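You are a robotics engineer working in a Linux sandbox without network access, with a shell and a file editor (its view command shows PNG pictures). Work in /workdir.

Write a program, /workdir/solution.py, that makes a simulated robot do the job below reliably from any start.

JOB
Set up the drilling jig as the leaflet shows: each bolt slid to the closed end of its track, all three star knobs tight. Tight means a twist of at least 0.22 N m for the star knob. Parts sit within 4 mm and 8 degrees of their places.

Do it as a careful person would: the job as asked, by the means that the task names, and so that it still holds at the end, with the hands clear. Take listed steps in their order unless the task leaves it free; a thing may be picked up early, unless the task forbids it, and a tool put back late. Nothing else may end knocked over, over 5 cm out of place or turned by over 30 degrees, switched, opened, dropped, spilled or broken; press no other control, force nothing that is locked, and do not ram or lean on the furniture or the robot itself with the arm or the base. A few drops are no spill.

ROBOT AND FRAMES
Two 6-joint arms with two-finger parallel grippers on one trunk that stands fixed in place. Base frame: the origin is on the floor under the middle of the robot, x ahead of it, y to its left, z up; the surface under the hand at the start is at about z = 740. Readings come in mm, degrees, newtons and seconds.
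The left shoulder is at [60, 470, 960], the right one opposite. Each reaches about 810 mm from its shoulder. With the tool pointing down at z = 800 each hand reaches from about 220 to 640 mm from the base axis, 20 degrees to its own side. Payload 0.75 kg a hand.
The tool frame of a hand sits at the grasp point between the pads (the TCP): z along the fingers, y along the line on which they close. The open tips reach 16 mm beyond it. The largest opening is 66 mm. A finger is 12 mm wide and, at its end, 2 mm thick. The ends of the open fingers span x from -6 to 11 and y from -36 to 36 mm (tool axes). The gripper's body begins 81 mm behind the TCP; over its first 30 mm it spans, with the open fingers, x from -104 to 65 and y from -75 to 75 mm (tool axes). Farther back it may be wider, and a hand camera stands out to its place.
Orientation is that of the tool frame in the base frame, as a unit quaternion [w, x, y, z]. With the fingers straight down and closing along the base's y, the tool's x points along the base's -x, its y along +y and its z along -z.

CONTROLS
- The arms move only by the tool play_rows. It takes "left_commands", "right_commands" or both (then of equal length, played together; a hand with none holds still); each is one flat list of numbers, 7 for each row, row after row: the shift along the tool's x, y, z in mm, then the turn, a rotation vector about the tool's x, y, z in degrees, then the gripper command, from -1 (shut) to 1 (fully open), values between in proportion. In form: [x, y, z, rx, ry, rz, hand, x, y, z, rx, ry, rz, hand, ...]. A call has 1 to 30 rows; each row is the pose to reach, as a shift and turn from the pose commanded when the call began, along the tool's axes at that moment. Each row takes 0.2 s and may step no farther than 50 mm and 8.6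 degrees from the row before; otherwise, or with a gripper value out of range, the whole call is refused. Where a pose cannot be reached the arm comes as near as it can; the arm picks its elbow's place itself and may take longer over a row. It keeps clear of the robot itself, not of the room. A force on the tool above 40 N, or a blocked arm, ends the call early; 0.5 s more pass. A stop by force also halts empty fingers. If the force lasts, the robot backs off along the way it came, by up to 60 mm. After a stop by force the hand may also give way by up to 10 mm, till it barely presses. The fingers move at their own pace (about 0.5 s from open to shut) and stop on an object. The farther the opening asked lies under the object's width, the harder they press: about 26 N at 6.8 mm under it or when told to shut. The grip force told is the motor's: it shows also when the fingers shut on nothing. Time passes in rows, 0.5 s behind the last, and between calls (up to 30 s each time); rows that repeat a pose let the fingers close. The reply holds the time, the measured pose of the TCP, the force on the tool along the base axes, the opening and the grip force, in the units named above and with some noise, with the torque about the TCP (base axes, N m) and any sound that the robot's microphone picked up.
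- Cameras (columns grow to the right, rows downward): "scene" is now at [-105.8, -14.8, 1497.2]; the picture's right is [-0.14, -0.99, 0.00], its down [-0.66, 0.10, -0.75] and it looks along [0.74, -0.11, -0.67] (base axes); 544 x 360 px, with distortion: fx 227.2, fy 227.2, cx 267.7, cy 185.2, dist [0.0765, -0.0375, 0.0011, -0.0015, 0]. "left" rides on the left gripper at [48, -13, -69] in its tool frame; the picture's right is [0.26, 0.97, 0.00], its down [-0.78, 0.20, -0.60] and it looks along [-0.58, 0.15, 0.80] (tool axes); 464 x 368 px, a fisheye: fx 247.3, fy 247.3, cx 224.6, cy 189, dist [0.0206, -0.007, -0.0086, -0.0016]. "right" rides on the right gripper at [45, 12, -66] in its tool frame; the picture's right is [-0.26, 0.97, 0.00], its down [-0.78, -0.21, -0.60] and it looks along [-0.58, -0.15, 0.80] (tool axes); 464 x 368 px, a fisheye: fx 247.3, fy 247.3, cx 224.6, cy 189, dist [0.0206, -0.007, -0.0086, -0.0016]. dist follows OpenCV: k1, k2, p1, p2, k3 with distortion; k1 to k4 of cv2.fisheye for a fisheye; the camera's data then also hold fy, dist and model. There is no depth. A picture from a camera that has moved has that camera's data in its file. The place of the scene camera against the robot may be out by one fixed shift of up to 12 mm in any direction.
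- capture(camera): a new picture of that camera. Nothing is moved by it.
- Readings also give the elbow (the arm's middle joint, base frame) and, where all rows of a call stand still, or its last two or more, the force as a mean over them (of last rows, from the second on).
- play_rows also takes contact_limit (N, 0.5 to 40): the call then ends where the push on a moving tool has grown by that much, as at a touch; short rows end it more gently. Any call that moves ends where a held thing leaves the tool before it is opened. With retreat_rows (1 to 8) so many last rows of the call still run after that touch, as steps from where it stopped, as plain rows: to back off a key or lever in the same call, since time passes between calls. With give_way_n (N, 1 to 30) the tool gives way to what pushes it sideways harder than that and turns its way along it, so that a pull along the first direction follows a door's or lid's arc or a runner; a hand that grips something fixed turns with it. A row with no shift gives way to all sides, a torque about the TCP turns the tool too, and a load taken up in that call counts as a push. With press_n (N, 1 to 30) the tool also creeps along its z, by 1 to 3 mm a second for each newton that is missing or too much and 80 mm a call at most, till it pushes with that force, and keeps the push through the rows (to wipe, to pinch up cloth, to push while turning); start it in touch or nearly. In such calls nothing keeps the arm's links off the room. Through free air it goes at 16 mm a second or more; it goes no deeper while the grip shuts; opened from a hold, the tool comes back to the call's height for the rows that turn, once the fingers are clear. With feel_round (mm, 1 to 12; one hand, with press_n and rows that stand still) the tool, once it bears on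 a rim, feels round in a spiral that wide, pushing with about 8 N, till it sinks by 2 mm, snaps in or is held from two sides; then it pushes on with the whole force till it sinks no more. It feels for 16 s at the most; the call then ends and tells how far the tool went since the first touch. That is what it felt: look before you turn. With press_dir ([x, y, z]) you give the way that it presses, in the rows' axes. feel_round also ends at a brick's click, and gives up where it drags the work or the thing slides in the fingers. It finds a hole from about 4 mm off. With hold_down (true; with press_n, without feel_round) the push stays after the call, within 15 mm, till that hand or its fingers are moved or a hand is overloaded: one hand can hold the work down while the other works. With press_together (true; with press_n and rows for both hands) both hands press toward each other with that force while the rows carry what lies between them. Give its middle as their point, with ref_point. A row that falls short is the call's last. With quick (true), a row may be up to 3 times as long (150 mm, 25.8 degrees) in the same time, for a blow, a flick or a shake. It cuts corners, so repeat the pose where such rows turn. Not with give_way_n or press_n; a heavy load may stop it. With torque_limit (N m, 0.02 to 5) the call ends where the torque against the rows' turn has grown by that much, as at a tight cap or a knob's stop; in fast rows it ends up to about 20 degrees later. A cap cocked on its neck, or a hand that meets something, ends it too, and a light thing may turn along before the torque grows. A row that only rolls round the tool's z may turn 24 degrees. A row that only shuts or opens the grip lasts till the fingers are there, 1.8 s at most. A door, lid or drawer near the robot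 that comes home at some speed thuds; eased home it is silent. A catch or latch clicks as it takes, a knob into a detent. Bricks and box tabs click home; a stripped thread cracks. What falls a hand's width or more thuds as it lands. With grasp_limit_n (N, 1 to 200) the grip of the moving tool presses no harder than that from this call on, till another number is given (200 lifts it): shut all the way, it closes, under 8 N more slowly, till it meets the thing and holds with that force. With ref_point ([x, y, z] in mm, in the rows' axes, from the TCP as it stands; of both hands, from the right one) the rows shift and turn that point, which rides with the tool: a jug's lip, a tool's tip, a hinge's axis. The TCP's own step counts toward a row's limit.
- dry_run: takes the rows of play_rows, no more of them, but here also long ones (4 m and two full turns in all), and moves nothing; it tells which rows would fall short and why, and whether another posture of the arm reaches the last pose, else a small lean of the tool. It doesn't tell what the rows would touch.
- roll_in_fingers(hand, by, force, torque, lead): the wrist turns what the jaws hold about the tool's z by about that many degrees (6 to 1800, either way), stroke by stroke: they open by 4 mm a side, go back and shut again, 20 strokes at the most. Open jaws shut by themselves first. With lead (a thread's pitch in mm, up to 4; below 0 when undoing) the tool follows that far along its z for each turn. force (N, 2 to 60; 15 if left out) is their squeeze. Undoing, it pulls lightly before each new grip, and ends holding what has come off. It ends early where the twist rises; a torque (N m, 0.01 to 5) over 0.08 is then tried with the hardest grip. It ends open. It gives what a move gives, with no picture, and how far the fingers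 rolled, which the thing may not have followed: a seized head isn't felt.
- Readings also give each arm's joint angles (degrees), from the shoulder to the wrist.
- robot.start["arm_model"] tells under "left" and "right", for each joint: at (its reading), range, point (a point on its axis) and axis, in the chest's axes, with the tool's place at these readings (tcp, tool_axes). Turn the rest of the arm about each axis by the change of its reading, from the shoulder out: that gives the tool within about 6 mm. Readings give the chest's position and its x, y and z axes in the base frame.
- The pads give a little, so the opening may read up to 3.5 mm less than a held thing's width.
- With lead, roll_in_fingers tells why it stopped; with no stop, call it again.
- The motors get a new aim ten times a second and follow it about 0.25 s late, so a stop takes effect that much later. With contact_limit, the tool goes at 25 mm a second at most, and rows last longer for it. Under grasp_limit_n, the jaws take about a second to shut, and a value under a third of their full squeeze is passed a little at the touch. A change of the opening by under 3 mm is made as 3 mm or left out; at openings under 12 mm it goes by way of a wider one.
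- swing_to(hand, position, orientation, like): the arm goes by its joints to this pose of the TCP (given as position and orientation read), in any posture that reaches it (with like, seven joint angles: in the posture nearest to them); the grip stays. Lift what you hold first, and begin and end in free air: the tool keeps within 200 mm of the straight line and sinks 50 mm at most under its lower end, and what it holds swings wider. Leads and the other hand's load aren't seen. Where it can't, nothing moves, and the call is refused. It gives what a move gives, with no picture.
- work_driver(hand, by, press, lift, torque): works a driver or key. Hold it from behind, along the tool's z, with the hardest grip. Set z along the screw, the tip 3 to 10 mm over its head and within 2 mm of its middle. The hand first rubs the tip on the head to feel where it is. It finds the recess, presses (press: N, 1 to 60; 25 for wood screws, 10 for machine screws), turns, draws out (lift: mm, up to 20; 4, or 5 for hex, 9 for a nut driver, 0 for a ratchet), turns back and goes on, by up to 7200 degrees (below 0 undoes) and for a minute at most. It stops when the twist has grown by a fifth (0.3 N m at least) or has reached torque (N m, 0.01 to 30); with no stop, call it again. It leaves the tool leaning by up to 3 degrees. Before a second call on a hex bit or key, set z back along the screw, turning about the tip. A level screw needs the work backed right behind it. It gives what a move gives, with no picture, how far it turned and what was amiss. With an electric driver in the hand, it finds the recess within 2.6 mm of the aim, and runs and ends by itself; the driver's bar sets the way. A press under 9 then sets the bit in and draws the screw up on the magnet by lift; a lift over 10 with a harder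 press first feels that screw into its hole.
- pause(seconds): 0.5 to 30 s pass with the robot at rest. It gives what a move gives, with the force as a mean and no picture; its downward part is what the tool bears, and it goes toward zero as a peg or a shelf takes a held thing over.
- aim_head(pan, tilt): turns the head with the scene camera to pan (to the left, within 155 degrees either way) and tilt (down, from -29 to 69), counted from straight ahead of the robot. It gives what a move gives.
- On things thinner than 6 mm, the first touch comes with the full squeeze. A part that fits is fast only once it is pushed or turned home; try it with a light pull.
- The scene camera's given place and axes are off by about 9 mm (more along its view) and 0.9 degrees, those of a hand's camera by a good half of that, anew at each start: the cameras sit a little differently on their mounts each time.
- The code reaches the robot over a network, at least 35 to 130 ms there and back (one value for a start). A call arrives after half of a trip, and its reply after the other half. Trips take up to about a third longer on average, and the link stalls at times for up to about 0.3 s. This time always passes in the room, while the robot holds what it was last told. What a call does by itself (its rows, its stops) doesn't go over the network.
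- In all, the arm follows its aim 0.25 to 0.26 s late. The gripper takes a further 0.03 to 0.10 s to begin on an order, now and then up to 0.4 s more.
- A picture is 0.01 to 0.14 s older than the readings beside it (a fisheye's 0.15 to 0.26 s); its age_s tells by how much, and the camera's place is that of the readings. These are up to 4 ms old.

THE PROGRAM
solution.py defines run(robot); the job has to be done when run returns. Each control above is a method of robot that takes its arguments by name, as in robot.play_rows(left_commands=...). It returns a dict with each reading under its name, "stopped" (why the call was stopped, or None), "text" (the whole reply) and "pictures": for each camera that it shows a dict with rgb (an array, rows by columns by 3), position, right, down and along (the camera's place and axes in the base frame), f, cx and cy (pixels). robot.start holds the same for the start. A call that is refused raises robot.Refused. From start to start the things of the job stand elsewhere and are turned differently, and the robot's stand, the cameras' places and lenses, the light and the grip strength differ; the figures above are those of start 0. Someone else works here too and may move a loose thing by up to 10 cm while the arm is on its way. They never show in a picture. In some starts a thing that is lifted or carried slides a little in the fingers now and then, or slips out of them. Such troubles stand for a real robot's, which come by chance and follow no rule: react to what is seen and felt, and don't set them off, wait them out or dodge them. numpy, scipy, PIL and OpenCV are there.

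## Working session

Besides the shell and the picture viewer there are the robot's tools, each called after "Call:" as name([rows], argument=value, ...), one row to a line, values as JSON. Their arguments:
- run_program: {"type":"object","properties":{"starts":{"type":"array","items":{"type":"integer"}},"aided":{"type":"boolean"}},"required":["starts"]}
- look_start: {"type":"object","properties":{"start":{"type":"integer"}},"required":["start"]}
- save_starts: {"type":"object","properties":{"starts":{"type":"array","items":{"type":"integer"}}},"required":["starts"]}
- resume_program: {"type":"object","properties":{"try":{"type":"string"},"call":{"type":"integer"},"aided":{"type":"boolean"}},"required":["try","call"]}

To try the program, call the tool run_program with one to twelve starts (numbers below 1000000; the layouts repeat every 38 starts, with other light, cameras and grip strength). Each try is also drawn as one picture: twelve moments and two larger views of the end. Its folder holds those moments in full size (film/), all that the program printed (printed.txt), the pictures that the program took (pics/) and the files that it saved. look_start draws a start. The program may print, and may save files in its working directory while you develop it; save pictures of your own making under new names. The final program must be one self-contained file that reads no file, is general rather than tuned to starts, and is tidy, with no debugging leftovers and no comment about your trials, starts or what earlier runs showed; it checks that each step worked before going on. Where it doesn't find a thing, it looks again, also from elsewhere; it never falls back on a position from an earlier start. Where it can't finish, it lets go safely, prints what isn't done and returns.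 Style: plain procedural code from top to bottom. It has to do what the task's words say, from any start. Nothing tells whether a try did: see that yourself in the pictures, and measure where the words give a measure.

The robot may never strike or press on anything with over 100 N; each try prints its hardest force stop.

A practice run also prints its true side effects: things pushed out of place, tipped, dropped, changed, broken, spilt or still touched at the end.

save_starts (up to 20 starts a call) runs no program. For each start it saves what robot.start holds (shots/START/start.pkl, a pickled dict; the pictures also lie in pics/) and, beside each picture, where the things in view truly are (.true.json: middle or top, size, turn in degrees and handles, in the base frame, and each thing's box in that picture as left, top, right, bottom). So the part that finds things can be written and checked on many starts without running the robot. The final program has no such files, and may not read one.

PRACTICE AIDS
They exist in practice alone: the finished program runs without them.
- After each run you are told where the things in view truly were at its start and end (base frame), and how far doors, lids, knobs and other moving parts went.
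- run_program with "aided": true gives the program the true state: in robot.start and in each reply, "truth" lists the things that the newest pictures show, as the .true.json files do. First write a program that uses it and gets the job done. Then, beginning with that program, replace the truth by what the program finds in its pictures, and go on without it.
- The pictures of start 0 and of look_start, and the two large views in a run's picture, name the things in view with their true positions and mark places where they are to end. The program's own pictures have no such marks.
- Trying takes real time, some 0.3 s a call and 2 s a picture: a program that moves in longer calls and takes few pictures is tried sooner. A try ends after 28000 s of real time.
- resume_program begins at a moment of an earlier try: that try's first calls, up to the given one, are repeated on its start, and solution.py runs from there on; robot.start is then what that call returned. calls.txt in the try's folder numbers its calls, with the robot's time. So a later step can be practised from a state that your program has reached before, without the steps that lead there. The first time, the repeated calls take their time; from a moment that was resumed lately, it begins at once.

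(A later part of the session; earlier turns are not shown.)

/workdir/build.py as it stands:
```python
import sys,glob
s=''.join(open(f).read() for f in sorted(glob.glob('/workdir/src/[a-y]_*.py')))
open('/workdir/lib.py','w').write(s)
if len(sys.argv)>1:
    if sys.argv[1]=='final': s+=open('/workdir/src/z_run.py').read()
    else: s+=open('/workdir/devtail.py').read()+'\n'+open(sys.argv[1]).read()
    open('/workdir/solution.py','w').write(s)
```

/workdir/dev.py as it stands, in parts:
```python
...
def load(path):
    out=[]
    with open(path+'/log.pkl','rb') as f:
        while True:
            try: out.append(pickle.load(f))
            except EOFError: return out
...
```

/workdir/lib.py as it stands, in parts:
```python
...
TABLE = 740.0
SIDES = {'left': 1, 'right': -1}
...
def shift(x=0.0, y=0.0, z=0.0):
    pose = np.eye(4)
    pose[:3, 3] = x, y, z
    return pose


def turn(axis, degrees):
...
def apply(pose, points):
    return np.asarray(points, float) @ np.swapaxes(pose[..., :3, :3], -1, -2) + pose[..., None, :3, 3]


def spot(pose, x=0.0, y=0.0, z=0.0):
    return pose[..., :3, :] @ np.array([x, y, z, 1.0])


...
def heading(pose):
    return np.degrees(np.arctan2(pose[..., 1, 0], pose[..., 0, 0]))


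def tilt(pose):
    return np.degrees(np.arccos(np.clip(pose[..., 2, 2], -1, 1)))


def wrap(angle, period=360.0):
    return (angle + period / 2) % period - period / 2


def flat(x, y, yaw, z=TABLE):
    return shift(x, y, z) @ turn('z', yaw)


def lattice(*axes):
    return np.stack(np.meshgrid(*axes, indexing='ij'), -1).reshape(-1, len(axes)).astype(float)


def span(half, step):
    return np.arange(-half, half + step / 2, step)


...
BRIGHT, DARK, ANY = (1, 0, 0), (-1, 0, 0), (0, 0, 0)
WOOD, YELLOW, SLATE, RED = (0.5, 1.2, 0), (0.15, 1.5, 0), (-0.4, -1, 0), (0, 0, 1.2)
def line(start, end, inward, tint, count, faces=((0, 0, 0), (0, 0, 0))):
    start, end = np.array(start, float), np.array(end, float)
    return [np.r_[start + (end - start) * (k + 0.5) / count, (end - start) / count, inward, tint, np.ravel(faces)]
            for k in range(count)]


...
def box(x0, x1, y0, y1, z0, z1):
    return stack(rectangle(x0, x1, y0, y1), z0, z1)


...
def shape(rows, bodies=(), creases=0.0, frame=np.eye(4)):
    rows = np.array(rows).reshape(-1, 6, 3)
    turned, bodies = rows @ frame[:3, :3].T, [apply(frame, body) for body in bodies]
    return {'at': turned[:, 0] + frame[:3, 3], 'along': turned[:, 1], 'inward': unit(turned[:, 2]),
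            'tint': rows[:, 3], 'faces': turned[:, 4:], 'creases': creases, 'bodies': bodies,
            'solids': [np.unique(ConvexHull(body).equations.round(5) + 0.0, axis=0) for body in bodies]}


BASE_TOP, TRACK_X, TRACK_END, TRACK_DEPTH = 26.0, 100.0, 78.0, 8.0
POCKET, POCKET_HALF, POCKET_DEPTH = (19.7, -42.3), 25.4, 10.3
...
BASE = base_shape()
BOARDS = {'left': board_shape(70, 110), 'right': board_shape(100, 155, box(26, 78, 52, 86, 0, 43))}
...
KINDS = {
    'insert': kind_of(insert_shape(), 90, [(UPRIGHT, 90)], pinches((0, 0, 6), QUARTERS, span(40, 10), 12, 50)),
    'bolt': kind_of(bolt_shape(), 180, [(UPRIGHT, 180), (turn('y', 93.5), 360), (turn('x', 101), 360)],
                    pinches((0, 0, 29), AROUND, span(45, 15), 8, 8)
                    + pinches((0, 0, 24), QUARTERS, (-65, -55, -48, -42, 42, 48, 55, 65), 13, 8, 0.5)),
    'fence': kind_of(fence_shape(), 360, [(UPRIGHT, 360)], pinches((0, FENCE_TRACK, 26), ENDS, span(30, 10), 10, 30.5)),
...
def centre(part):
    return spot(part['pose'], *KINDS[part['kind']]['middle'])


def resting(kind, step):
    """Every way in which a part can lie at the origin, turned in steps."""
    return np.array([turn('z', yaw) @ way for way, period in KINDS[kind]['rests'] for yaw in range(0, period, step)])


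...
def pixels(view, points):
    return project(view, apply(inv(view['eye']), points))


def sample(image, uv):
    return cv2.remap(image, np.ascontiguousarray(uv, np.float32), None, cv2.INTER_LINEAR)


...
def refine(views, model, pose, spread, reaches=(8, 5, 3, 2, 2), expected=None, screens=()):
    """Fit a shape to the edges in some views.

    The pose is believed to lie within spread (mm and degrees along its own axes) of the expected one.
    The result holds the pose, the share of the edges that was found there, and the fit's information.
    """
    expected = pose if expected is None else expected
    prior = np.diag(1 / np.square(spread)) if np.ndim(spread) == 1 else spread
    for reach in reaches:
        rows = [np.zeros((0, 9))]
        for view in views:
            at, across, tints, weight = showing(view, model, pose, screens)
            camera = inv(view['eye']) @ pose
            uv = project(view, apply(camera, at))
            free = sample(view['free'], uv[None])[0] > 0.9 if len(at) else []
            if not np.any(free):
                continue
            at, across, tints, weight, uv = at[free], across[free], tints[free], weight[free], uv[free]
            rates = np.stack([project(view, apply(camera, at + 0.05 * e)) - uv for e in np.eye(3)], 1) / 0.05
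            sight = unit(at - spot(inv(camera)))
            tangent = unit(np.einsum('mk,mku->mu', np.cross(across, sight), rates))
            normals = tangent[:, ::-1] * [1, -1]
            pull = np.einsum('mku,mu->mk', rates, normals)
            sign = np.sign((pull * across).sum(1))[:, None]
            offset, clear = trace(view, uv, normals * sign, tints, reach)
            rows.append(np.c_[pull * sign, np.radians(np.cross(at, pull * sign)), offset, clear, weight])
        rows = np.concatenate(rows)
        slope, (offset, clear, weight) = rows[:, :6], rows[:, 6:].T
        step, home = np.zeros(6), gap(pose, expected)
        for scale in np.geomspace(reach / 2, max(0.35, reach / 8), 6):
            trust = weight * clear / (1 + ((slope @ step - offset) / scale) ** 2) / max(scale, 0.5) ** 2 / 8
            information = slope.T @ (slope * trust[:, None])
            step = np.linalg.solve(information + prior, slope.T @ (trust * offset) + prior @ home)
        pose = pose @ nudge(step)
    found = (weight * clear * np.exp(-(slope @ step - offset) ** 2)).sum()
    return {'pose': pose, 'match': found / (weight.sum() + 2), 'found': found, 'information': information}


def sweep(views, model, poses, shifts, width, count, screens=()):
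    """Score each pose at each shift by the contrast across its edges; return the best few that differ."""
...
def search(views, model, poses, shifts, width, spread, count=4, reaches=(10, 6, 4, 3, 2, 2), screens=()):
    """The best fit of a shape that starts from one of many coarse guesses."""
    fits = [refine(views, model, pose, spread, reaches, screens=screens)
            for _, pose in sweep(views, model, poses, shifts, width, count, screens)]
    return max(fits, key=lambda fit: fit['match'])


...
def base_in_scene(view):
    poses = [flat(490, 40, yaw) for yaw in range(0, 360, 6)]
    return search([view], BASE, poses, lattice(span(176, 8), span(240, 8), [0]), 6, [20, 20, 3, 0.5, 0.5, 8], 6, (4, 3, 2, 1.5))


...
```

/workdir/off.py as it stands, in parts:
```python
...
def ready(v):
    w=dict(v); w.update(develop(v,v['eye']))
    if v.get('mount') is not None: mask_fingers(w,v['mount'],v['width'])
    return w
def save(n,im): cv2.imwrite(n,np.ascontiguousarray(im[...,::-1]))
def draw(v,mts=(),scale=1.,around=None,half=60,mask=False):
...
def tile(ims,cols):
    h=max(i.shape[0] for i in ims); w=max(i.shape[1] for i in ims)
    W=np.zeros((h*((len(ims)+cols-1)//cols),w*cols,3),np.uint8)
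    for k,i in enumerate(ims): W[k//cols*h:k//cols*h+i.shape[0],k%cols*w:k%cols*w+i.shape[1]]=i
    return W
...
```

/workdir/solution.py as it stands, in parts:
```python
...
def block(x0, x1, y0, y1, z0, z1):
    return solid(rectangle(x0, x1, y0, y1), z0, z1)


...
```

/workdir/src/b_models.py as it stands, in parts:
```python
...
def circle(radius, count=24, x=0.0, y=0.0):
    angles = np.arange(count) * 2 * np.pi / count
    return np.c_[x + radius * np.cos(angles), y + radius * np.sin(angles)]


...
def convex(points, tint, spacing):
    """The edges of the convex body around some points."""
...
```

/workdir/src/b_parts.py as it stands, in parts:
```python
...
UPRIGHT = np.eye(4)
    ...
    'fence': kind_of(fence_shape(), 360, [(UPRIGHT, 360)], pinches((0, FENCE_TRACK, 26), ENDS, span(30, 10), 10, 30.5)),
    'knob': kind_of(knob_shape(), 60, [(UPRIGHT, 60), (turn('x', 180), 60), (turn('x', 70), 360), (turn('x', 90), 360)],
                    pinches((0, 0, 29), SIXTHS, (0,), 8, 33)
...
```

View /workdir/tmp/a.png

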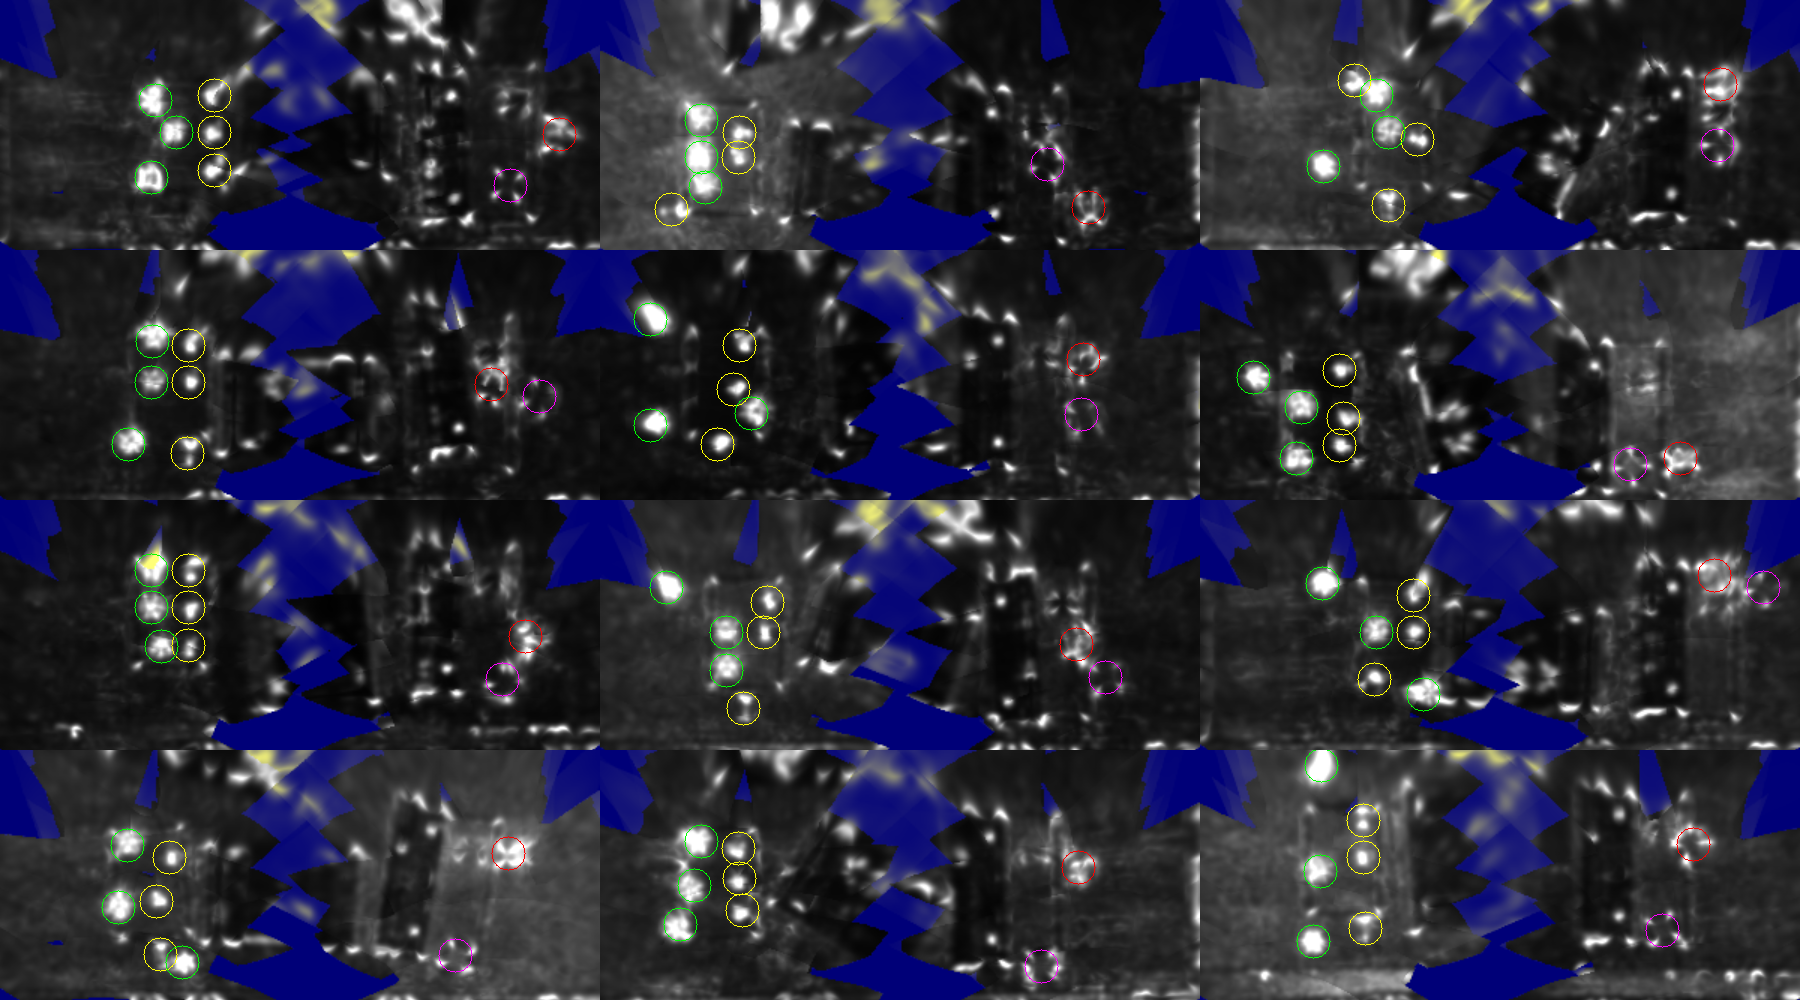

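```bash
cd /workdir && cat > src/f_survey.py <<'E'
# ---------------------------------------------------------------- what lies where

CELL, MAP_ORIGIN, MAP_SIZE = 2.0, np.array([100.0, -760.0]), (420, 760)
COUNTS = {'insert': 1, 'bolt': 3, 'fence': 1, 'knob': 3, 'stop': 1}
GRAIN = {'insert': 4.0, 'bolt': 2.0, 'fence': 4.0, 'knob': 3.0, 'stop': 3.5}
CONVINCING = {'insert': 0.5, 'bolt': 0.33, 'fence': 0.5, 'knob': 0.48, 'stop': 0.5}


def cells(points):
    return np.clip(np.round((points[..., :2] - MAP_ORIGIN) / CELL), 0, np.subtract(MAP_SIZE, 1)).astype(np.int32)


def height_at(heights, points):
    index = cells(np.asarray(points))
    return heights[index[..., 0], index[..., 1]]


def footprint(points):
    layer = np.zeros(MAP_SIZE, np.uint8)
    return cv2.fillConvexPoly(layer, cv2.convexHull(np.ascontiguousarray(cells(points)[:, ::-1])), 1) > 0


def widen(heights, radius):
    return cv2.dilate(heights, cv2.getStructuringElement(cv2.MORPH_ELLIPSE, (2 * int(radius / CELL) + 1,) * 2))


def height_map(cell, parts, base=True):
    """The height of the table, the boards, the base and some parts, seen from above."""
    heights = np.full(MAP_SIZE, TABLE, np.float32)
    if base:
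        heights[footprint(apply(cell['base'], BASE['bodies'][0]))] = TABLE + BASE_TOP
        for hollow in (box(-47, 47, -16, 16, 0, 0), box(-27, 27, -27, 27, 0, 0)):
            heights[footprint(apply(cell['base'] @ shift(*POCKET), hollow))] -= POCKET_DEPTH
        heights[(heights > TABLE) & (heights < TABLE + BASE_TOP)] = TABLE + BASE_TOP - POCKET_DEPTH
    things = [(BOARDS[side], pose) for side, pose in cell['boards'].items()]
    for model, pose in things + [(KINDS[part['kind']], part['pose']) for part in parts]:
        for body in model['bodies']:
            points = apply(pose, body)
            heights = np.maximum(heights, footprint(points) * np.float32(points[:, 2].max()))
    return heights


def screens_of(cell, but=None):
    """The solids that may hide one part, in the room's frame."""
    things = [(KINDS[part['kind']], part['pose']) for part in cell['parts'] if part is not but]
    return [planes @ inv(pose) for model, pose in things for planes in model['solids']]


def clearness(view, points, margin=10):
    """How well a view shows some points: 0 where they are hidden or outside it."""
    free = cv2.erode(view['free'], np.ones((2 * margin + 1,) * 2, np.uint8), borderValue=0)
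    uv = np.clip(pixels(view, points), -1, 1000)
    return sample(free, uv[:, None])[:, 0] * (200 / norm(points - spot(view['eye']), axis=1)) ** 4


def corner_strength(view):
    du, dv = view['slopes']
    weight = cv2.erode(view['free'], np.ones((5, 5), np.uint8)) / ((du * du + dv * dv).sum(2) + 0.04 ** 2)
    a, b, c = (cv2.GaussianBlur(x.sum(2) * weight, (0, 0), 6) for x in (du * du, du * dv, dv * dv))
    return (a + c) / 2 - np.hypot((a - c) / 2, b)


def redness(view):
    return cv2.GaussianBlur(np.maximum(view['tone'][..., 2] - 0.55, 0) * view['free'], (0, 0), 10)


def leads(views, cue, count):
    """The places over the table where a cue is strongest."""
    points = lattice(np.arange(280, 800, 5), span(640, 5), [TABLE + 20])
    weights = np.array([clearness(view, points) for view in views])
    values = np.array([sample(cue(view), pixels(view, points)[:, None])[:, 0] for view in views])
    strength = (weights * values).sum(0) / (weights.sum(0) + 0.15)
    found = []
    while len(found) < count and strength.max() > 0.02:
        found.append(points[strength.argmax()])
        strength[norm(points - found[-1], axis=1) < 28] = 0
    return found


def weigh(views, kind, pose, screens=()):
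    """Fit a part from a rough pose; its match is taken view by view, as views never quite agree."""
    model, grain = KINDS[kind], GRAIN[kind]
    prior = looseness(pose, model['middle'], 8, 4, 8, 15)
    pose = refine(views, model, pose, prior, (3 * grain, 2 * grain, grain + 1), screens=screens)['pose']
    fits = [refine([view], model, pose, looseness(pose, model['middle'], 2, 2, 2, 2), (4, 3, 2), screens=screens)
            for view in views]
    return {'kind': kind, 'pose': pose, 'placed': False, 'match': np.mean([fit['match'] for fit in fits])}


def looseness(pose, point, sideways, upward, tipping, turning):
    """How firmly a pose is believed, given the spread of one of its points and of its attitude in the room."""
    axes, lever = pose[:3, :3], np.radians(np.cross(np.eye(3), point)).T
    rates = np.block([[axes, axes @ lever], [np.zeros((3, 3)), axes]])
    rates /= np.array([sideways, sideways, upward, tipping, tipping, turning])[:, None]
    return rates.T @ rates


def recognise(cell, views, kind, point, radius):
    """The best fit of a part of one kind that lies, in any way, within a radius of a point."""
    shown = [clearness(view, np.array([point]), 18)[0] for view in views]
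    views = [views[k] for k in np.argsort(shown)[::-1][:2] if shown[k] > max(0.2 * max(shown), 0.05)]
    if not views:
        return {'match': 0}
    ground = height_map(cell, [part for part in cell['parts'] if part['kind'] == 'fence' != kind])
    shifts = lattice(span(radius, GRAIN[kind]), span(radius, GRAIN[kind]), [0])
    shifts = shifts[norm(shifts, axis=1) <= radius * 1.15]
    shifts[:, 2] = height_at(ground, shifts + point) - height_at(ground, point)
    poses = shift(*point[:2], height_at(ground, point)) @ resting(kind, 5 if kind == 'fence' else 15)
    guesses = sweep(views, KINDS[kind], poses, shifts, 0.75 * GRAIN[kind], 3)
    return max((weigh(views, kind, pose) for _, pose in guesses), key=lambda part: part['match'])


def missing(cell, kind):
    return COUNTS[kind] - sum(part['kind'] == kind for part in cell['parts'])


def taken(cell, point, margin):
    """Whether a point lies at a part that is known already."""
    return any(norm((centre(part) - point)[:2]) < margin for part in cell['parts'] if part['kind'] != 'fence')


def gather(cell, views):
    """Add the missing small parts that some views show to the list of parts."""
    tiles = lattice(np.arange(330, 720, 70), span(560, 70), [TABLE])
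    tiles = tiles[np.max([clearness(view, tiles) for view in views], 0) > 0.2]
    corners = leads(views, corner_strength, 14)
    for kind, places, radius in (('stop', leads(views, redness, 2), 21), ('knob', corners, 18), ('bolt', corners, 22),
                                 ('insert', tiles, 44)):
        found = []
        for point in places:
            if sum(part['match'] > CONVINCING[kind] + 0.15 for part in found) >= missing(cell, kind):
                break
            if not taken(cell, point, 24 * (kind != 'insert')):
                part = recognise(cell, views, kind, point, radius)
                twins = [other for other in found if part['match'] and norm(centre(other) - centre(part)) < 20]
                if part['match'] > max([CONVINCING[kind]] + [other['match'] for other in twins]):
                    found = [other for other in found if all(other is not twin for twin in twins)] + [part]
        for part in sorted(found, key=lambda part: -part['match']):
            if missing(cell, kind) > 0 and not taken(cell, centre(part), 18):
                cell['parts'].append(part)


def in_scene(view, model, y, yaws, z=TABLE):
    """Roughly where a large flat thing lies, in the scene camera's view."""
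    poses = [flat(490, y, yaw, z) for yaw in yaws]
    return search([view], model, poses, lattice(span(160, 8), span(240, 8), [0]), 6, [20, 20, 3, 0.5, 0.5, 8], 6, (4, 3, 2, 1.5))


def table_edge(view):
    """How far ahead the table begins."""
    model = shape(line([0, -400, -25], [0, 400, -25], [1, 0, 0], WOOD, 80))
    return sweep([view], model, [flat(290, 0, yaw) for yaw in span(9, 1.5)], lattice(span(120, 4), [0], [0]), 8, 1)[0][1][0, 3]


E
python build.py; cat > t14.py <<'E'
from off import *
import lib
N={'track bolt':'bolt','star knob':'knob','fence stop':'stop','backing insert':'insert','jig fence':'fence'}
rec=lib.recognise
for r in sorted(glob.glob('runs/016_*'))[int(sys.argv[1])::2]:
    V=views(r[5:]); TT=pickle.load(open(r+'/things.pkl','rb')); T={t['name']:t for t in TT}
    cell=pickle.load(open(r+'/ck_cal.pkl','rb'))[1]; cell['parts']=[]; cell['boards']={}
    sc=ready([v for v in V if v['side']=='scene'][-1]); t0=time.time()
    b=refine([sc],BASE,base_in_scene(sc)['pose'],[20,20,3,.5,.5,8],(2,2))['pose']; sc['eye']=shift(*(spot(cell['base'])-spot(b)))@sc['eye']
    o=''
    for side,n in (('left','knob board'),('right','fence board')):
        f=in_scene(sc,BOARDS[side],300*SIDES[side],range(-120,-59,5)); cell['boards'][side]=f['pose']; o+=' %s %.0f %.2f'%(spot(f['pose'])[:2]-T[n]['centre'][:2],heading(f['pose'])-T[n]['yaw'],f['match'])
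    f=in_scene(sc,KINDS['fence'],-250,range(0,360,6),749); n='jig fence'; o+=' F %s %.0f %.2f'%(spot(f['pose'])[:2]-T[n]['centre'][:2],wrap(heading(f['pose'])-T[n]['yaw']),f['match'])
    print(r[-2:],o,'edge',table_edge(sc),'%.1fs'%(time.time()-t0))
    L=[]
    def spy(c,v,k,p,rad):
        x=rec(c,v,k,p,rad); 
        if x['match']: L.append(x)
        return x
    lib.recognise=spy; t0=time.time()
    for side in SIDES: gather(cell,[ready(v) for v in V if v['tag']=='survey' and v['side']==side])
    def near(p):
        c=[t for t in TT if N.get(t['name'])==p['kind']]; t=min(c,key=lambda t:norm(centre(p)-t['centre'])); return norm(centre(p)-t['centre']),t
    print('   ',' '.join('%s %.2f d%.0f t%.0f;'%(p['kind'][:2],p['match'],near(p)[0],tilt(p['pose'])-near(p)[1]['tilt']) for p in cell['parts']),len(cell['parts']),'%.1fs'%(time.time()-t0))
    print('    false:',{k:round(float(max([x['match'] for x in L if x['kind']==k and near(x)[0]>25]+[0])),2) for k in ('bolt','knob','stop','insert')},flush=True)
E
export OMP_NUM_THREADS=1 OPENBLAS_NUM_THREADS=1; python t14.py 0 > tmp/o1 2>&1 & python t14.py 1 > tmp/o2 2>&1; wait; cat tmp/o1 tmp/o2
```

```text
38  [-2.  11.3] -0 0.47 [-7.4 -9.1] -0 0.44 F [ 7.8 -4.9] -1 0.53 edge 298.0 1.8s
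    kn 0.78 d6 t1; kn 0.70 d6 t0; bo 0.66 d5 t2; bo 0.61 d5 t2; bo 0.44 d6 t2; st 0.75 d5 t0; in 0.81 d6 t3; 7 12.4s
    false: {'bolt': 0.4, 'knob': 0.36, 'stop': 0.0, 'insert': 0.49}
50  [ 6.4 -1.9] -0 0.76 [2.9 1.9] 1 0.59 F [1.4 2.4] 1 0.65 edge 238.0 1.8s
    kn 0.73 d2 t0; kn 0.61 d3 t-2; kn 0.49 d2 t1; bo 0.48 d121 t7; bo 0.43 d2 t0; bo 0.42 d2 t-2; st 0.69 d5 t-2; in 0.81 d6 t0; 8 10.2s
    false: {'bolt': 0.48, 'knob': 0.2, 'stop': 0.0, 'insert': 0.52}
58  [ -2.  -11.4] 1 0.64 [ 1.7 -8.3] 0 0.74 F [ 1.4 -8.2] -0 0.62 edge 230.0 3.6s
    kn 0.70 d10 t1; kn 0.63 d10 t-2; kn 0.58 d11 t-2; bo 0.59 d10 t1; bo 0.57 d10 t1; bo 0.56 d11 t1; in 0.52 d670 t4; st 0.81 d9 t-0; 8 9.5s
    false: {'bolt': 0.0, 'knob': 0.23, 'stop': 0.0, 'insert': 0.52}
61  [-10.6  -6.3] 1 0.70 [-0.2 -3.3] 0 0.69 F [-1.3 -2.9] 0 0.61 edge 226.0 1.6s
    kn 0.86 d4 t0; kn 0.76 d6 t0; kn 0.74 d8 t0; bo 0.63 d6 t1; bo 0.51 d6 t0; bo 0.45 d6 t1; in 0.51 d448 t4; st 0.82 d9 t-0; 8 8.2s
    false: {'bolt': 0.37, 'knob': 0.1, 'stop': 0.0, 'insert': 0.51}
64  [ 5.6 -2.6] -0 0.78 [ 4.7 -2.9] 0 0.72 F [ 3.4 -3. ] 0 0.67 edge 238.0 2.4s
    kn 0.76 d6 t-1; kn 0.72 d5 t0; kn 0.72 d6 t1; bo 0.66 d5 t1; bo 0.65 d5 t1; bo 0.49 d8 t2; in 0.65 d598 t5; st 0.77 d5 t-1; 8 3.4s
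    false: {'bolt': 0.0, 'knob': 0.18, 'stop': 0.0, 'insert': 0.65}
70  [-2.1  7.2] 0 0.77 [-4.3  1.4] 0 0.67 F [-4.5  1.6] -0 0.59 edge 230.0 1.6s
    kn 0.77 d9 t1; kn 0.75 d8 t2; kn 0.70 d10 t2; bo 0.58 d8 t1; bo 0.57 d8 t1; bo 0.55 d7 t1; in 0.55 d604 t3; st 0.78 d9 t-0; 8 5.5s
    false: {'bolt': 0.0, 'knob': 0.0, 'stop': 0.0, 'insert': 0.55}
41  [-4.1  0.5] 2 0.76 [11.   2.3] 1 0.78 F [9.  1.9] 1 0.67 edge 262.0 2.2s
    kn 0.77 d5 t1; kn 0.58 d5 t2; kn 0.57 d4 t2; bo 0.60 d3 t1; bo 0.51 d155 t99; bo 0.51 d221 t93; in 0.65 d431 t3; st 0.76 d3 t0; 8 8.5s
    false: {'bolt': 0.51, 'knob': 0.27, 'stop': 0.0, 'insert': 0.65}
52  [ 4.4 -4.8] 0 0.79 [ 6.2 -7.1] -0 0.73 F [ 6.7 -6.3] -0 0.62 edge 238.0 1.7s
    kn 0.81 d5 t0; kn 0.80 d6 t1; kn 0.79 d7 t0; bo 0.69 d5 t1; bo 0.65 d5 t1; bo 0.51 d6 t-2; in 0.52 d572 t1; st 0.71 d3 t-0; 8 6.3s
    false: {'bolt': 0.0, 'knob': 0.24, 'stop': 0.0, 'insert': 0.52}
60  [ 2.1 -0.2] -0 0.81 [-4.3 -4.9] 0 0.75 F [-3.  -5.9] 0 0.67 edge 254.0 2.0s
    kn 0.87 d4 t-0; kn 0.78 d5 t1; kn 0.75 d4 t2; bo 0.59 d4 t0; bo 0.57 d4 t1; bo 0.53 d3 t1; in 0.50 d328 t3; st 0.69 d6 t-0; 8 7.7s
    false: {'bolt': 0.32, 'knob': 0.12, 'stop': 0.0, 'insert': 0.5}
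62  [ 2.3 -1.7] 0 0.80 [ 6.4 -1.3] 0 0.69 F [ 4.8 -1.1] 0 0.76 edge 238.0 3.6s
    kn 0.76 d5 t1; kn 0.72 d5 t1; kn 0.70 d6 t-2; bo 0.64 d4 t1; bo 0.48 d139 t101; bo 0.46 d309 t102; st 0.81 d2 t-1; in 0.66 d384 t2; 8 11.0s
    false: {'bolt': 0.48, 'knob': 0.24, 'stop': 0.0, 'insert': 0.66}
69  [4.2 0.7] -0 0.75 [-5.  -7.3] 0 0.63 F [-2.8 -7.5] -0 0.58 edge 298.0 2.5s
    kn 0.80 d5 t-0; kn 0.79 d4 t1; kn 0.76 d5 t1; bo 0.65 d4 t0; bo 0.64 d5 t2; bo 0.52 d145 t-7; in 0.69 d424 t2; st 0.72 d8 t-0; 8 3.5s
    false: {'bolt': 0.52, 'knob': 0.23, 'stop': 0.0, 'insert': 0.69}
73  [ 3.6 -3.8] 1 0.45 [16.2  5.3] 1 0.67 F [13.2  6.6] 1 0.64 edge 246.0 1.7s
    kn 0.85 d4 t-0; kn 0.72 d3 t-1; kn 0.57 d3 t1; bo 0.68 d3 t1; bo 0.57 d3 t1; bo 0.48 d182 t93; in 0.52 d594 t0; st 0.81 d4 t0; 8 10.8s
    false: {'bolt': 0.48, 'knob': 0.28, 'stop': 0.0, 'insert': 0.52}
```

```bash
cd /workdir && python - <<'E'
s=open('src/c_vision.py').read()
s=s.replace("rows = [np.zeros((0, 9))]","rows = [np.zeros((0, 10))]")
s=s.replace("rows.append(np.c_[pull * sign, np.radians(np.cross(at, pull * sign)), offset, clear, weight])",
"bearing = np.arctan2(*(uv - uv.mean(0)).T)\n            rows.append(np.c_[pull * sign, np.radians(np.cross(at, pull * sign)), offset, clear, weight, bearing])")
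s=s.replace("slope, (offset, clear, weight) = rows","slope, (offset, clear, weight, bearing) = rows")
s=s.replace('''    found = (weight * clear * np.exp(-(slope @ step - offset) ** 2)).sum()
    return {'pose': pose, 'match': found / (weight.sum() + 2), 'found': found, 'information': information}''',
'''    found, order = weight * clear * np.exp(-(slope @ step - offset) ** 2), np.argsort(bearing)
    sector = (7.999 * np.cumsum(weight[order]) / (weight.sum() + 1e-9)).astype(int)
    shares = np.sort(np.bincount(sector, found[order], 8)) * 8 / (weight.sum() + 2)
    return {'pose': pose, 'match': shares.mean(), 'all round': shares[:3].mean(), 'information': information}''')
s=s.replace("The result holds the pose, the share of the edges that was found there, and the fit's information.","The result holds the pose, the fit's information and the share of the edges that was found, on the\n    whole and in the worst parts of the outline.")
open('src/c_vision.py','w').write(s)
s=open('src/f_survey.py').read()
s=s.replace("np.mean([fit['match'] for fit in fits])}","np.mean([fit['all round'] for fit in fits])}")
open('src/f_survey.py','w').write(s)
E
python build.py; cat > t15.py <<'E'
from off import *
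import lib
N={'track bolt':'bolt','star knob':'knob','fence stop':'stop','backing insert':'insert'}
for r in sorted(glob.glob('runs/016_*'))[int(sys.argv[1])::2]:
    V=views(r[5:]); TT=pickle.load(open(r+'/things.pkl','rb')); T={t['name']:t for t in TT}
    cell=pickle.load(open(r+'/ck_cal.pkl','rb'))[1]; cell['parts']=[]
    cell['boards']={s:flat(*T[n]['centre'][:2],T[n]['yaw']) for s,n in (('left','knob board'),('right','fence board'))}
    o=r[-2:]; F={}
    for side in SIDES:
        vs=[ready(v) for v in V if v['tag']=='survey' and v['side']==side]
        L=leads(vs,corner_strength,14)
        for t in TT:
            k=N.get(t['name'])
            if k and (k in('bolt','knob'))==(side=='left'):
                d=[norm((p-t['centre'])[:2]) for p in L]; i=int(np.argmin(d))
                p=recognise(cell,vs,k,L[i] if side=='left' else np.array(t['centre'])+[9,-7,0],{'bolt':22,'knob':18,'stop':21,'insert':44}[k])
                o+=' | %s%d #%d %.2f'%(k[:2],t['tilt'],i,p['match'])
                if norm(centre(p)-t['centre'])>13 or abs(tilt(p['pose'])-t['tilt'])>6: o+=' BAD(%.0f,%.0f)'%(norm(centre(p)-t['centre']),tilt(p['pose']))
        for k in ('bolt','knob','insert'):
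            for p in L:
                if min(norm((p-t['centre'])[:2]) for t in TT if t['name'] in N)>(60 if k=='insert' else 35):
                    F[k]=max(F.get(k,0),round(float(recognise(cell,vs,k,p,44 if k=='insert' else 20)['match']),2))
    print(o,F,flush=True)
E
export OMP_NUM_THREADS=1 OPENBLAS_NUM_THREADS=1; python t15.py 0 > tmp/o1 2>&1 & python t15.py 1 > tmp/o2 2>&1; wait; cat tmp/o1 tmp/o2
```

```text
38 | bo0 #2 0.44 | bo0 #7 0.55 | bo0 #5 0.20 | kn69 #12 0.19 | kn0 #1 0.67 | kn0 #4 0.56 | in0 #12 0.73 | st44 #5 0.57 {'bolt': 0.22, 'knob': 0.15, 'insert': 0.23}
50 | bo94 #1 0.23 | bo0 #4 0.28 | bo0 #3 0.29 | kn180 #0 0.49 | kn0 #6 0.42 | kn0 #2 0.62 | in0 #9 0.70 | st44 #0 0.52 {'bolt': 0.23, 'knob': 0.21, 'insert': 0.21}
58 | bo0 #0 0.38 | bo0 #4 0.45 | bo0 #3 0.37 | kn180 #1 0.46 | kn0 #7 0.49 | kn180 #2 0.40 | in0 #5 0.35 | st44 #11 0.71 {'bolt': 0.24, 'knob': 0.08, 'insert': 0.36}
61 | bo0 #8 0.33 | bo0 #5 0.48 | bo0 #2 0.21 | kn0 #1 0.81 | kn0 #4 0.67 | kn0 #6 0.56 | in0 #7 0.60 | st90 #0 0.59 {'bolt': 0.34, 'knob': 0.06, 'insert': 0.29}
64 | bo0 #1 0.50 | bo0 #4 0.47 | bo0 #5 0.34 | kn0 #13 0.53 | kn0 #3 0.54 | kn180 #0 0.68 | in0 #13 0.45 | st44 #9 0.67 {'bolt': 0.42, 'knob': 0.1, 'insert': 0.37}
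70 | bo0 #5 0.29 | bo0 #3 0.35 | bo0 #4 0.41 | kn0 #10 0.65 | kn0 #7 0.62 | kn0 #6 0.56 | in0 #1 0.70 | st90 #3 0.69 {'bolt': 0.22, 'knob': 0.13, 'insert': 0.29}
41 | bo94 #1 0.28 | bo0 #4 0.41 | bo0 #2 0.36 | kn0 #8 0.48 | kn0 #0 0.61 | kn0 #7 0.44 | in0 #4 0.64 | st44 #10 0.57 {'bolt': 0.29, 'knob': 0.12, 'insert': 0.33}
52 | bo94 #0 0.29 | bo0 #2 0.53 | bo0 #1 0.56 | kn0 #4 0.71 | kn0 #6 0.74 | kn0 #3 0.75 | in0 #5 0.50 | st44 #4 0.69 {'bolt': 0.29, 'knob': 0.18, 'insert': 0.22}
60 | bo0 #4 0.41 | bo0 #5 0.37 | bo0 #2 0.40 | kn0 #7 0.62 | kn0 #6 0.67 | kn180 #0 0.80 | in0 #12 0.80 | st44 #10 0.53 {'bolt': 0.23, 'knob': 0.13, 'insert': 0.22}
62 | bo101 #2 0.27 | bo0 #3 0.23 | bo0 #5 0.49 | kn0 #6 0.60 | kn0 #1 0.70 | kn180 #0 0.47 | in0 #0 0.44 | st44 #9 0.69 {'bolt': 0.44, 'knob': 0.11, 'insert': 0.38}
69 | bo101 #4 0.22 | bo0 #2 0.44 | bo0 #3 0.53 | kn180 #0 0.77 | kn0 #1 0.64 | kn0 #6 0.64 | in0 #8 0.79 | st90 #2 0.75 {'bolt': 0.46, 'knob': 0.17, 'insert': 0.39}
73 | bo101 #1 0.11 | bo0 #3 0.55 | bo0 #4 0.40 | kn180 #0 0.79 | kn0 #5 0.45 | kn180 #2 0.60 | in0 #5 0.80 | st56 #11 0.73 {'bolt': 0.3, 'knob': 0.07, 'insert': 0.23}
```

```bash
cd /workdir && cat > t16.py <<'E'
from off import *
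import lib
ims=[]; last={}
w0=lib.weigh
def spy(vs,k,pose,screens=()):
    p=w0(vs,k,pose,screens); p['vs']=vs; return p
lib.weigh=spy
for r in ('38','62','69','73','64'):
    r='runs/016_start'+r
    V=views(r[5:]); TT=pickle.load(open(r+'/things.pkl','rb')); T={t['name']:t for t in TT}
    cell=pickle.load(open(r+'/ck_cal.pkl','rb'))[1]; cell['parts']=[]
    cell['boards']={s:flat(*T[n]['centre'][:2],T[n]['yaw']) for s,n in (('left','knob board'),('right','fence board'))}
    vs=[ready(v) for v in V if v['tag']=='survey' and v['side']=='left']
    for p in leads(vs,corner_strength,14):
        t=min(TT,key=lambda t:norm((p-t['centre'])[:2])); d=norm((p-t['centre'])[:2])
        k='knob' if d<35 and t['name']=='star knob' else 'bolt'
        x=recognise(cell,vs,k,p,22)
        if (d<35 and x['match']<.28) or (d>35 and x['match']>.25):
            for v in x['vs']:
                f=refine([v],KINDS[k],x['pose'],looseness(x['pose'],[0,0,20],2,2,2,2),(4,3,2))
                im=draw(v,[(KINDS[k],f['pose'])],3,centre(x),36); cv2.putText(im,'%s %.2f %.2f'%('T' if d<35 else 'F',f['match'],f['all round']),(40,12),0,.45,(0,255,255)); ims.append(im)
save('tmp/a.png',tile(ims[:32],8))
E
python t16.py
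```

```text
(no output)
```

View /workdir/tmp/a.png

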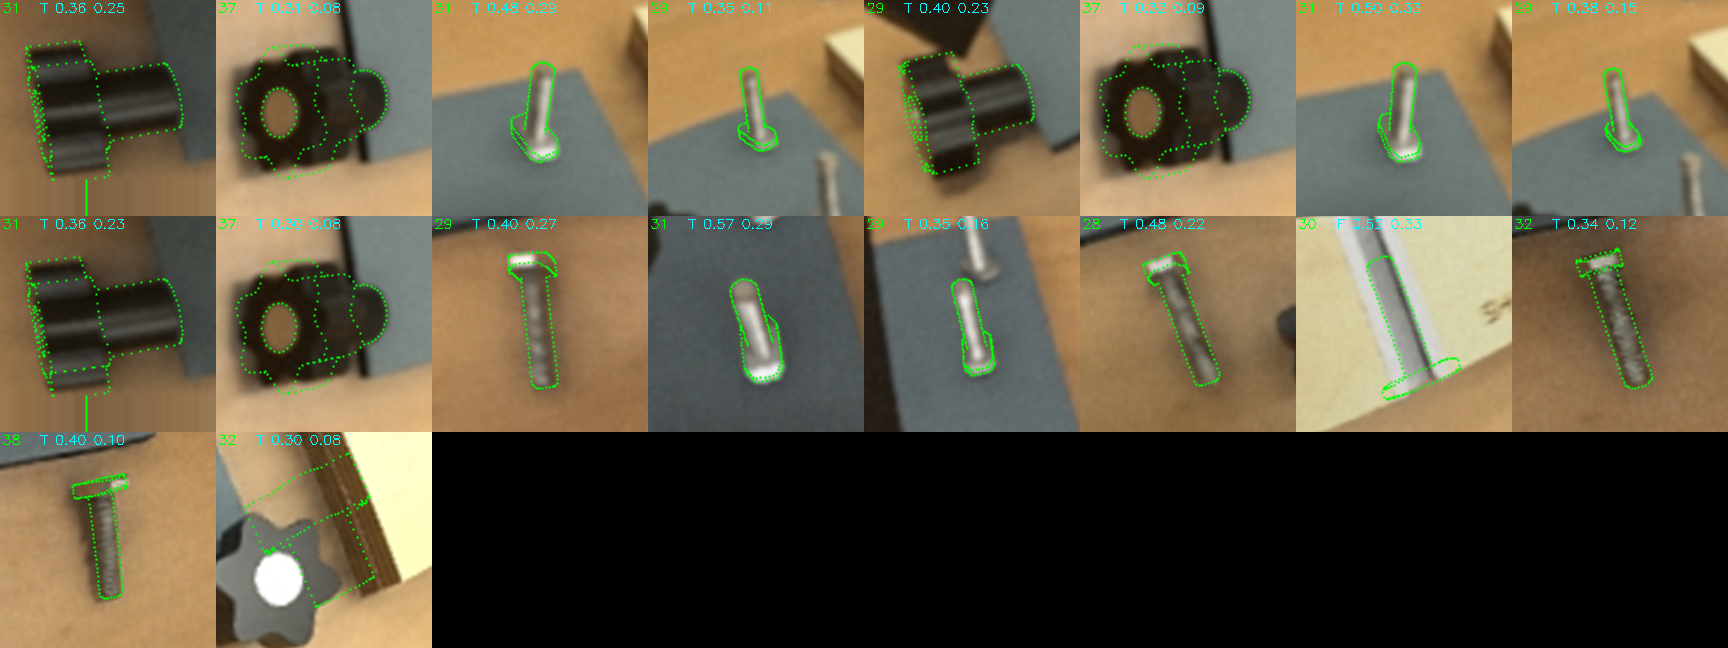

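```bash
cd /workdir && python - <<'E'
s=open('src/b_parts.py').read()
s=s.replace("""[(UPRIGHT, 60), (turn('x', 180), 60), (turn('x', 70), 360), (turn('x', 90), 360)],""","""[(UPRIGHT, 60), (turn('x', 180), 60), (turn('x', 70), 360), (turn('x', 90), 360),
                                       (turn('y', 68), 360)],""")
open('src/b_parts.py','w').write(s)
s=open('src/f_survey.py').read()
s=s.replace("np.mean([fit['all round'] for fit in fits])}","np.mean([(fit['match'], fit['all round']) for fit in fits])}")
s=s.replace("CONVINCING = {'insert': 0.5, 'bolt': 0.33, 'fence': 0.5, 'knob': 0.48, 'stop': 0.5}","CONVINCING = {'insert': 0.38, 'bolt': 0.2, 'fence': 0.38, 'knob': 0.3, 'stop': 0.4}")
a=s.index('def gather'); b=s.index('def in_scene')
s=s[:a]+'''def explain(cell, views):
    """Fit the large things to some views, and blank their edges there so that none passes for a small part."""
    spread, reaches = [12, 12, 3, 1, 1, 4], (20, 14, 9, 6, 4, 3)
    for side, pose in cell['boards'].items():
        pose = refine(views, BOARDS[side], pose, spread, reaches, screens=screens_of(cell))['pose']
        cell['boards'][side] = flat(*pose[:2, 3], heading(pose))
    fences = [part for part in cell['parts'] if part['kind'] == 'fence']
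    for part in fences:
        part['pose'] = refine(views, KINDS['fence'], part['pose'], spread, reaches)['pose']
    things = [(BOARDS[side], pose) for side, pose in cell['boards'].items()] + [(BASE, cell['base'])]
    things += [(KINDS['fence'], part['pose']) for part in fences]
    for view in views:
        band = np.zeros(view['free'].shape, np.uint8)
        for model, pose in things:
            points = np.r_[model['at'], np.array([row[:3] for body in model['bodies'] for row in convex(body, ANY, 4)])]
            for u, v in pixels(view, apply(pose, points)).round().astype(int):
                cv2.circle(band, (u, v), 4, 1, -1)
        view['slopes'] = [slope * (band == 0)[..., None] for slope in view['slopes']]


def gather(cell, views):
    """Add the missing small parts that some views show to the list of parts."""
    explain(cell, views)
    tiles = lattice(np.arange(330, 720, 70), span(560, 70), [TABLE])
    tiles = tiles[np.max([clearness(view, tiles) for view in views], 0) > 0.2]
    corners = leads(views, corner_strength, 12)
    for kind, places, radius in (('stop', leads(views, redness, 2), 21), ('knob', corners, 18), ('bolt', corners, 22),
                                 ('insert', tiles, 44)):
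        found = []
        for point in places:
            if sum(part['match'] > CONVINCING[kind] + 0.15 for part in found) >= missing(cell, kind):
                break
            if not taken(cell, point, 26 * (kind != 'insert')):
                part = recognise(cell, views, kind, point, radius)
                twins = [other for other in found if part['match'] and norm(centre(other) - centre(part)) < 20]
                if part['match'] > max([CONVINCING[kind]] + [other['match'] for other in twins]):
                    found = [other for other in found if all(other is not twin for twin in twins)] + [part]
        for part in sorted(found, key=lambda part: -part['match']):
            if missing(cell, kind) > 0 and not taken(cell, centre(part), 18):
                cell['parts'].append(part)


'''+s[b:]
open('src/f_survey.py','w').write(s)
s=open('t14.py').read()
s=s.replace("    L=[]\n","    L=[]; cell['parts'].append({'kind':'fence','pose':f['pose'],'match':f['match']})\n")
s=s.replace("    print(r[-2:],o,'edge',table_edge(sc),'%.1fs'%(time.time()-t0))\n","")
s=s.replace("print('   ',' '.join","print(r[-2:],' '.join")
open('t14.py','w').write(s)
E
python build.py; export OMP_NUM_THREADS=1 OPENBLAS_NUM_THREADS=1; python t14.py 0 > tmp/o1 2>&1 & python t14.py 1 > tmp/o2 2>&1; wait; cat tmp/o1 tmp/o2
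```

```text
38 fe 0.53 d6 t1; kn 0.72 d6 t1; kn 0.43 d5 t0; kn 0.40 d4 t-1; bo 0.61 d5 t2; bo 0.48 d5 t2; bo 0.27 d157 t101; st 0.67 d5 t0; in 0.77 d6 t2; 9 8.2s
    false: {'bolt': 0.27, 'knob': 0.14, 'stop': 0.0, 'insert': 0.17}
50 fe 0.65 d5 t1; kn 0.55 d3 t-2; kn 0.52 d2 t0; kn 0.45 d2 t1; bo 0.32 d2 t5; bo 0.32 d121 t7; bo 0.31 d2 t2; in 0.55 d6 t1; 8 10.9s
    false: {'bolt': 0.32, 'knob': 0.07, 'stop': 0.0, 'insert': 0.19}
58 fe 0.62 d10 t0; kn 0.54 d10 t-2; kn 0.49 d11 t-2; kn 0.43 d10 t1; bo 0.51 d10 t1; bo 0.47 d11 t1; bo 0.25 d221 t93; st 0.76 d9 t-0; in 0.47 d9 t1; 9 11.6s
    false: {'bolt': 0.25, 'knob': 0.17, 'stop': 0.0, 'insert': 0.23}
61 fe 0.61 d8 t0; kn 0.83 d4 t0; kn 0.67 d6 t0; kn 0.39 d5 t1; bo 0.56 d6 t1; bo 0.42 d6 t0; bo 0.28 d218 t93; st 0.77 d9 t-0; in 0.50 d9 t2; 9 12.0s
    false: {'bolt': 0.28, 'knob': 0.12, 'stop': 0.0, 'insert': 0.29}
64 fe 0.67 d5 t0; kn 0.72 d6 t-1; kn 0.62 d6 t1; kn 0.49 d5 t1; bo 0.58 d5 t1; bo 0.54 d5 t1; bo 0.20 d262 t101; st 0.44 d5 t-1; in 0.56 d3 t1; 9 9.0s
    false: {'bolt': 0.2, 'knob': 0.05, 'stop': 0.0, 'insert': 0.19}
70 fe 0.59 d5 t0; kn 0.53 d8 t2; kn 0.48 d9 t1; kn 0.39 d9 t1; bo 0.49 d8 t1; bo 0.46 d8 t1; bo 0.42 d7 t1; st 0.73 d9 t-0; in 0.62 d4 t1; 9 8.6s
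    false: {'bolt': 0.0, 'knob': 0.19, 'stop': 0.0, 'insert': 0.21}
41 fe 0.67 d2 t1; kn 0.56 d4 t2; kn 0.52 d4 t1; kn 0.35 d5 t3; bo 0.46 d3 t1; bo 0.38 d4 t-4; bo 0.36 d4 t1; st 0.67 d3 t0; in 0.54 d4 t2; 9 9.1s
    false: {'bolt': 0.24, 'knob': 0.17, 'stop': 0.0, 'insert': 0.18}
52 fe 0.62 d4 t0; kn 0.78 d6 t0; kn 0.71 d7 t0; kn 0.50 d5 t0; bo 0.59 d5 t1; bo 0.50 d5 t1; bo 0.40 d6 t-2; st 0.43 d4 t0; in 0.54 d6 t2; 9 9.9s
    false: {'bolt': 0.0, 'knob': 0.06, 'stop': 0.0, 'insert': 0.19}
60 fe 0.67 d6 t1; kn 0.83 d4 t-0; kn 0.60 d5 t1; kn 0.41 d4 t2; bo 0.47 d5 t1; bo 0.45 d3 t1; bo 0.45 d5 t1; st 0.58 d6 t0; in 0.70 d5 t2; 9 9.4s
    false: {'bolt': 0.0, 'knob': 0.26, 'stop': 0.0, 'insert': 0.19}
62 fe 0.76 d3 t0; kn 0.66 d6 t-2; kn 0.58 d5 t0; kn 0.53 d5 t1; bo 0.48 d4 t0; bo 0.35 d309 t102; bo 0.34 d5 t2; st 0.62 d2 t-1; in 0.56 d3 t1; 9 8.7s
    false: {'bolt': 0.35, 'knob': 0.07, 'stop': 0.0, 'insert': 0.19}
69 fe 0.58 d6 t1; kn 0.78 d5 t-0; kn 0.54 d5 t1; kn 0.52 d4 t0; bo 0.54 d5 t1; bo 0.53 d4 t1; bo 0.35 d5 t0; st 0.66 d8 t-0; in 0.76 d6 t2; 9 7.9s
    false: {'bolt': 0.3, 'knob': 0.07, 'stop': 0.0, 'insert': 0.16}
73 fe 0.64 d4 t0; kn 0.82 d4 t-0; kn 0.66 d3 t-1; kn 0.51 d3 t1; bo 0.45 d3 t1; bo 0.34 d180 t92; bo 0.33 d3 t2; st 0.58 d4 t1; in 0.70 d3 t1; 9 8.3s
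    false: {'bolt': 0.34, 'knob': 0.04, 'stop': 0.0, 'insert': 0.25}
```

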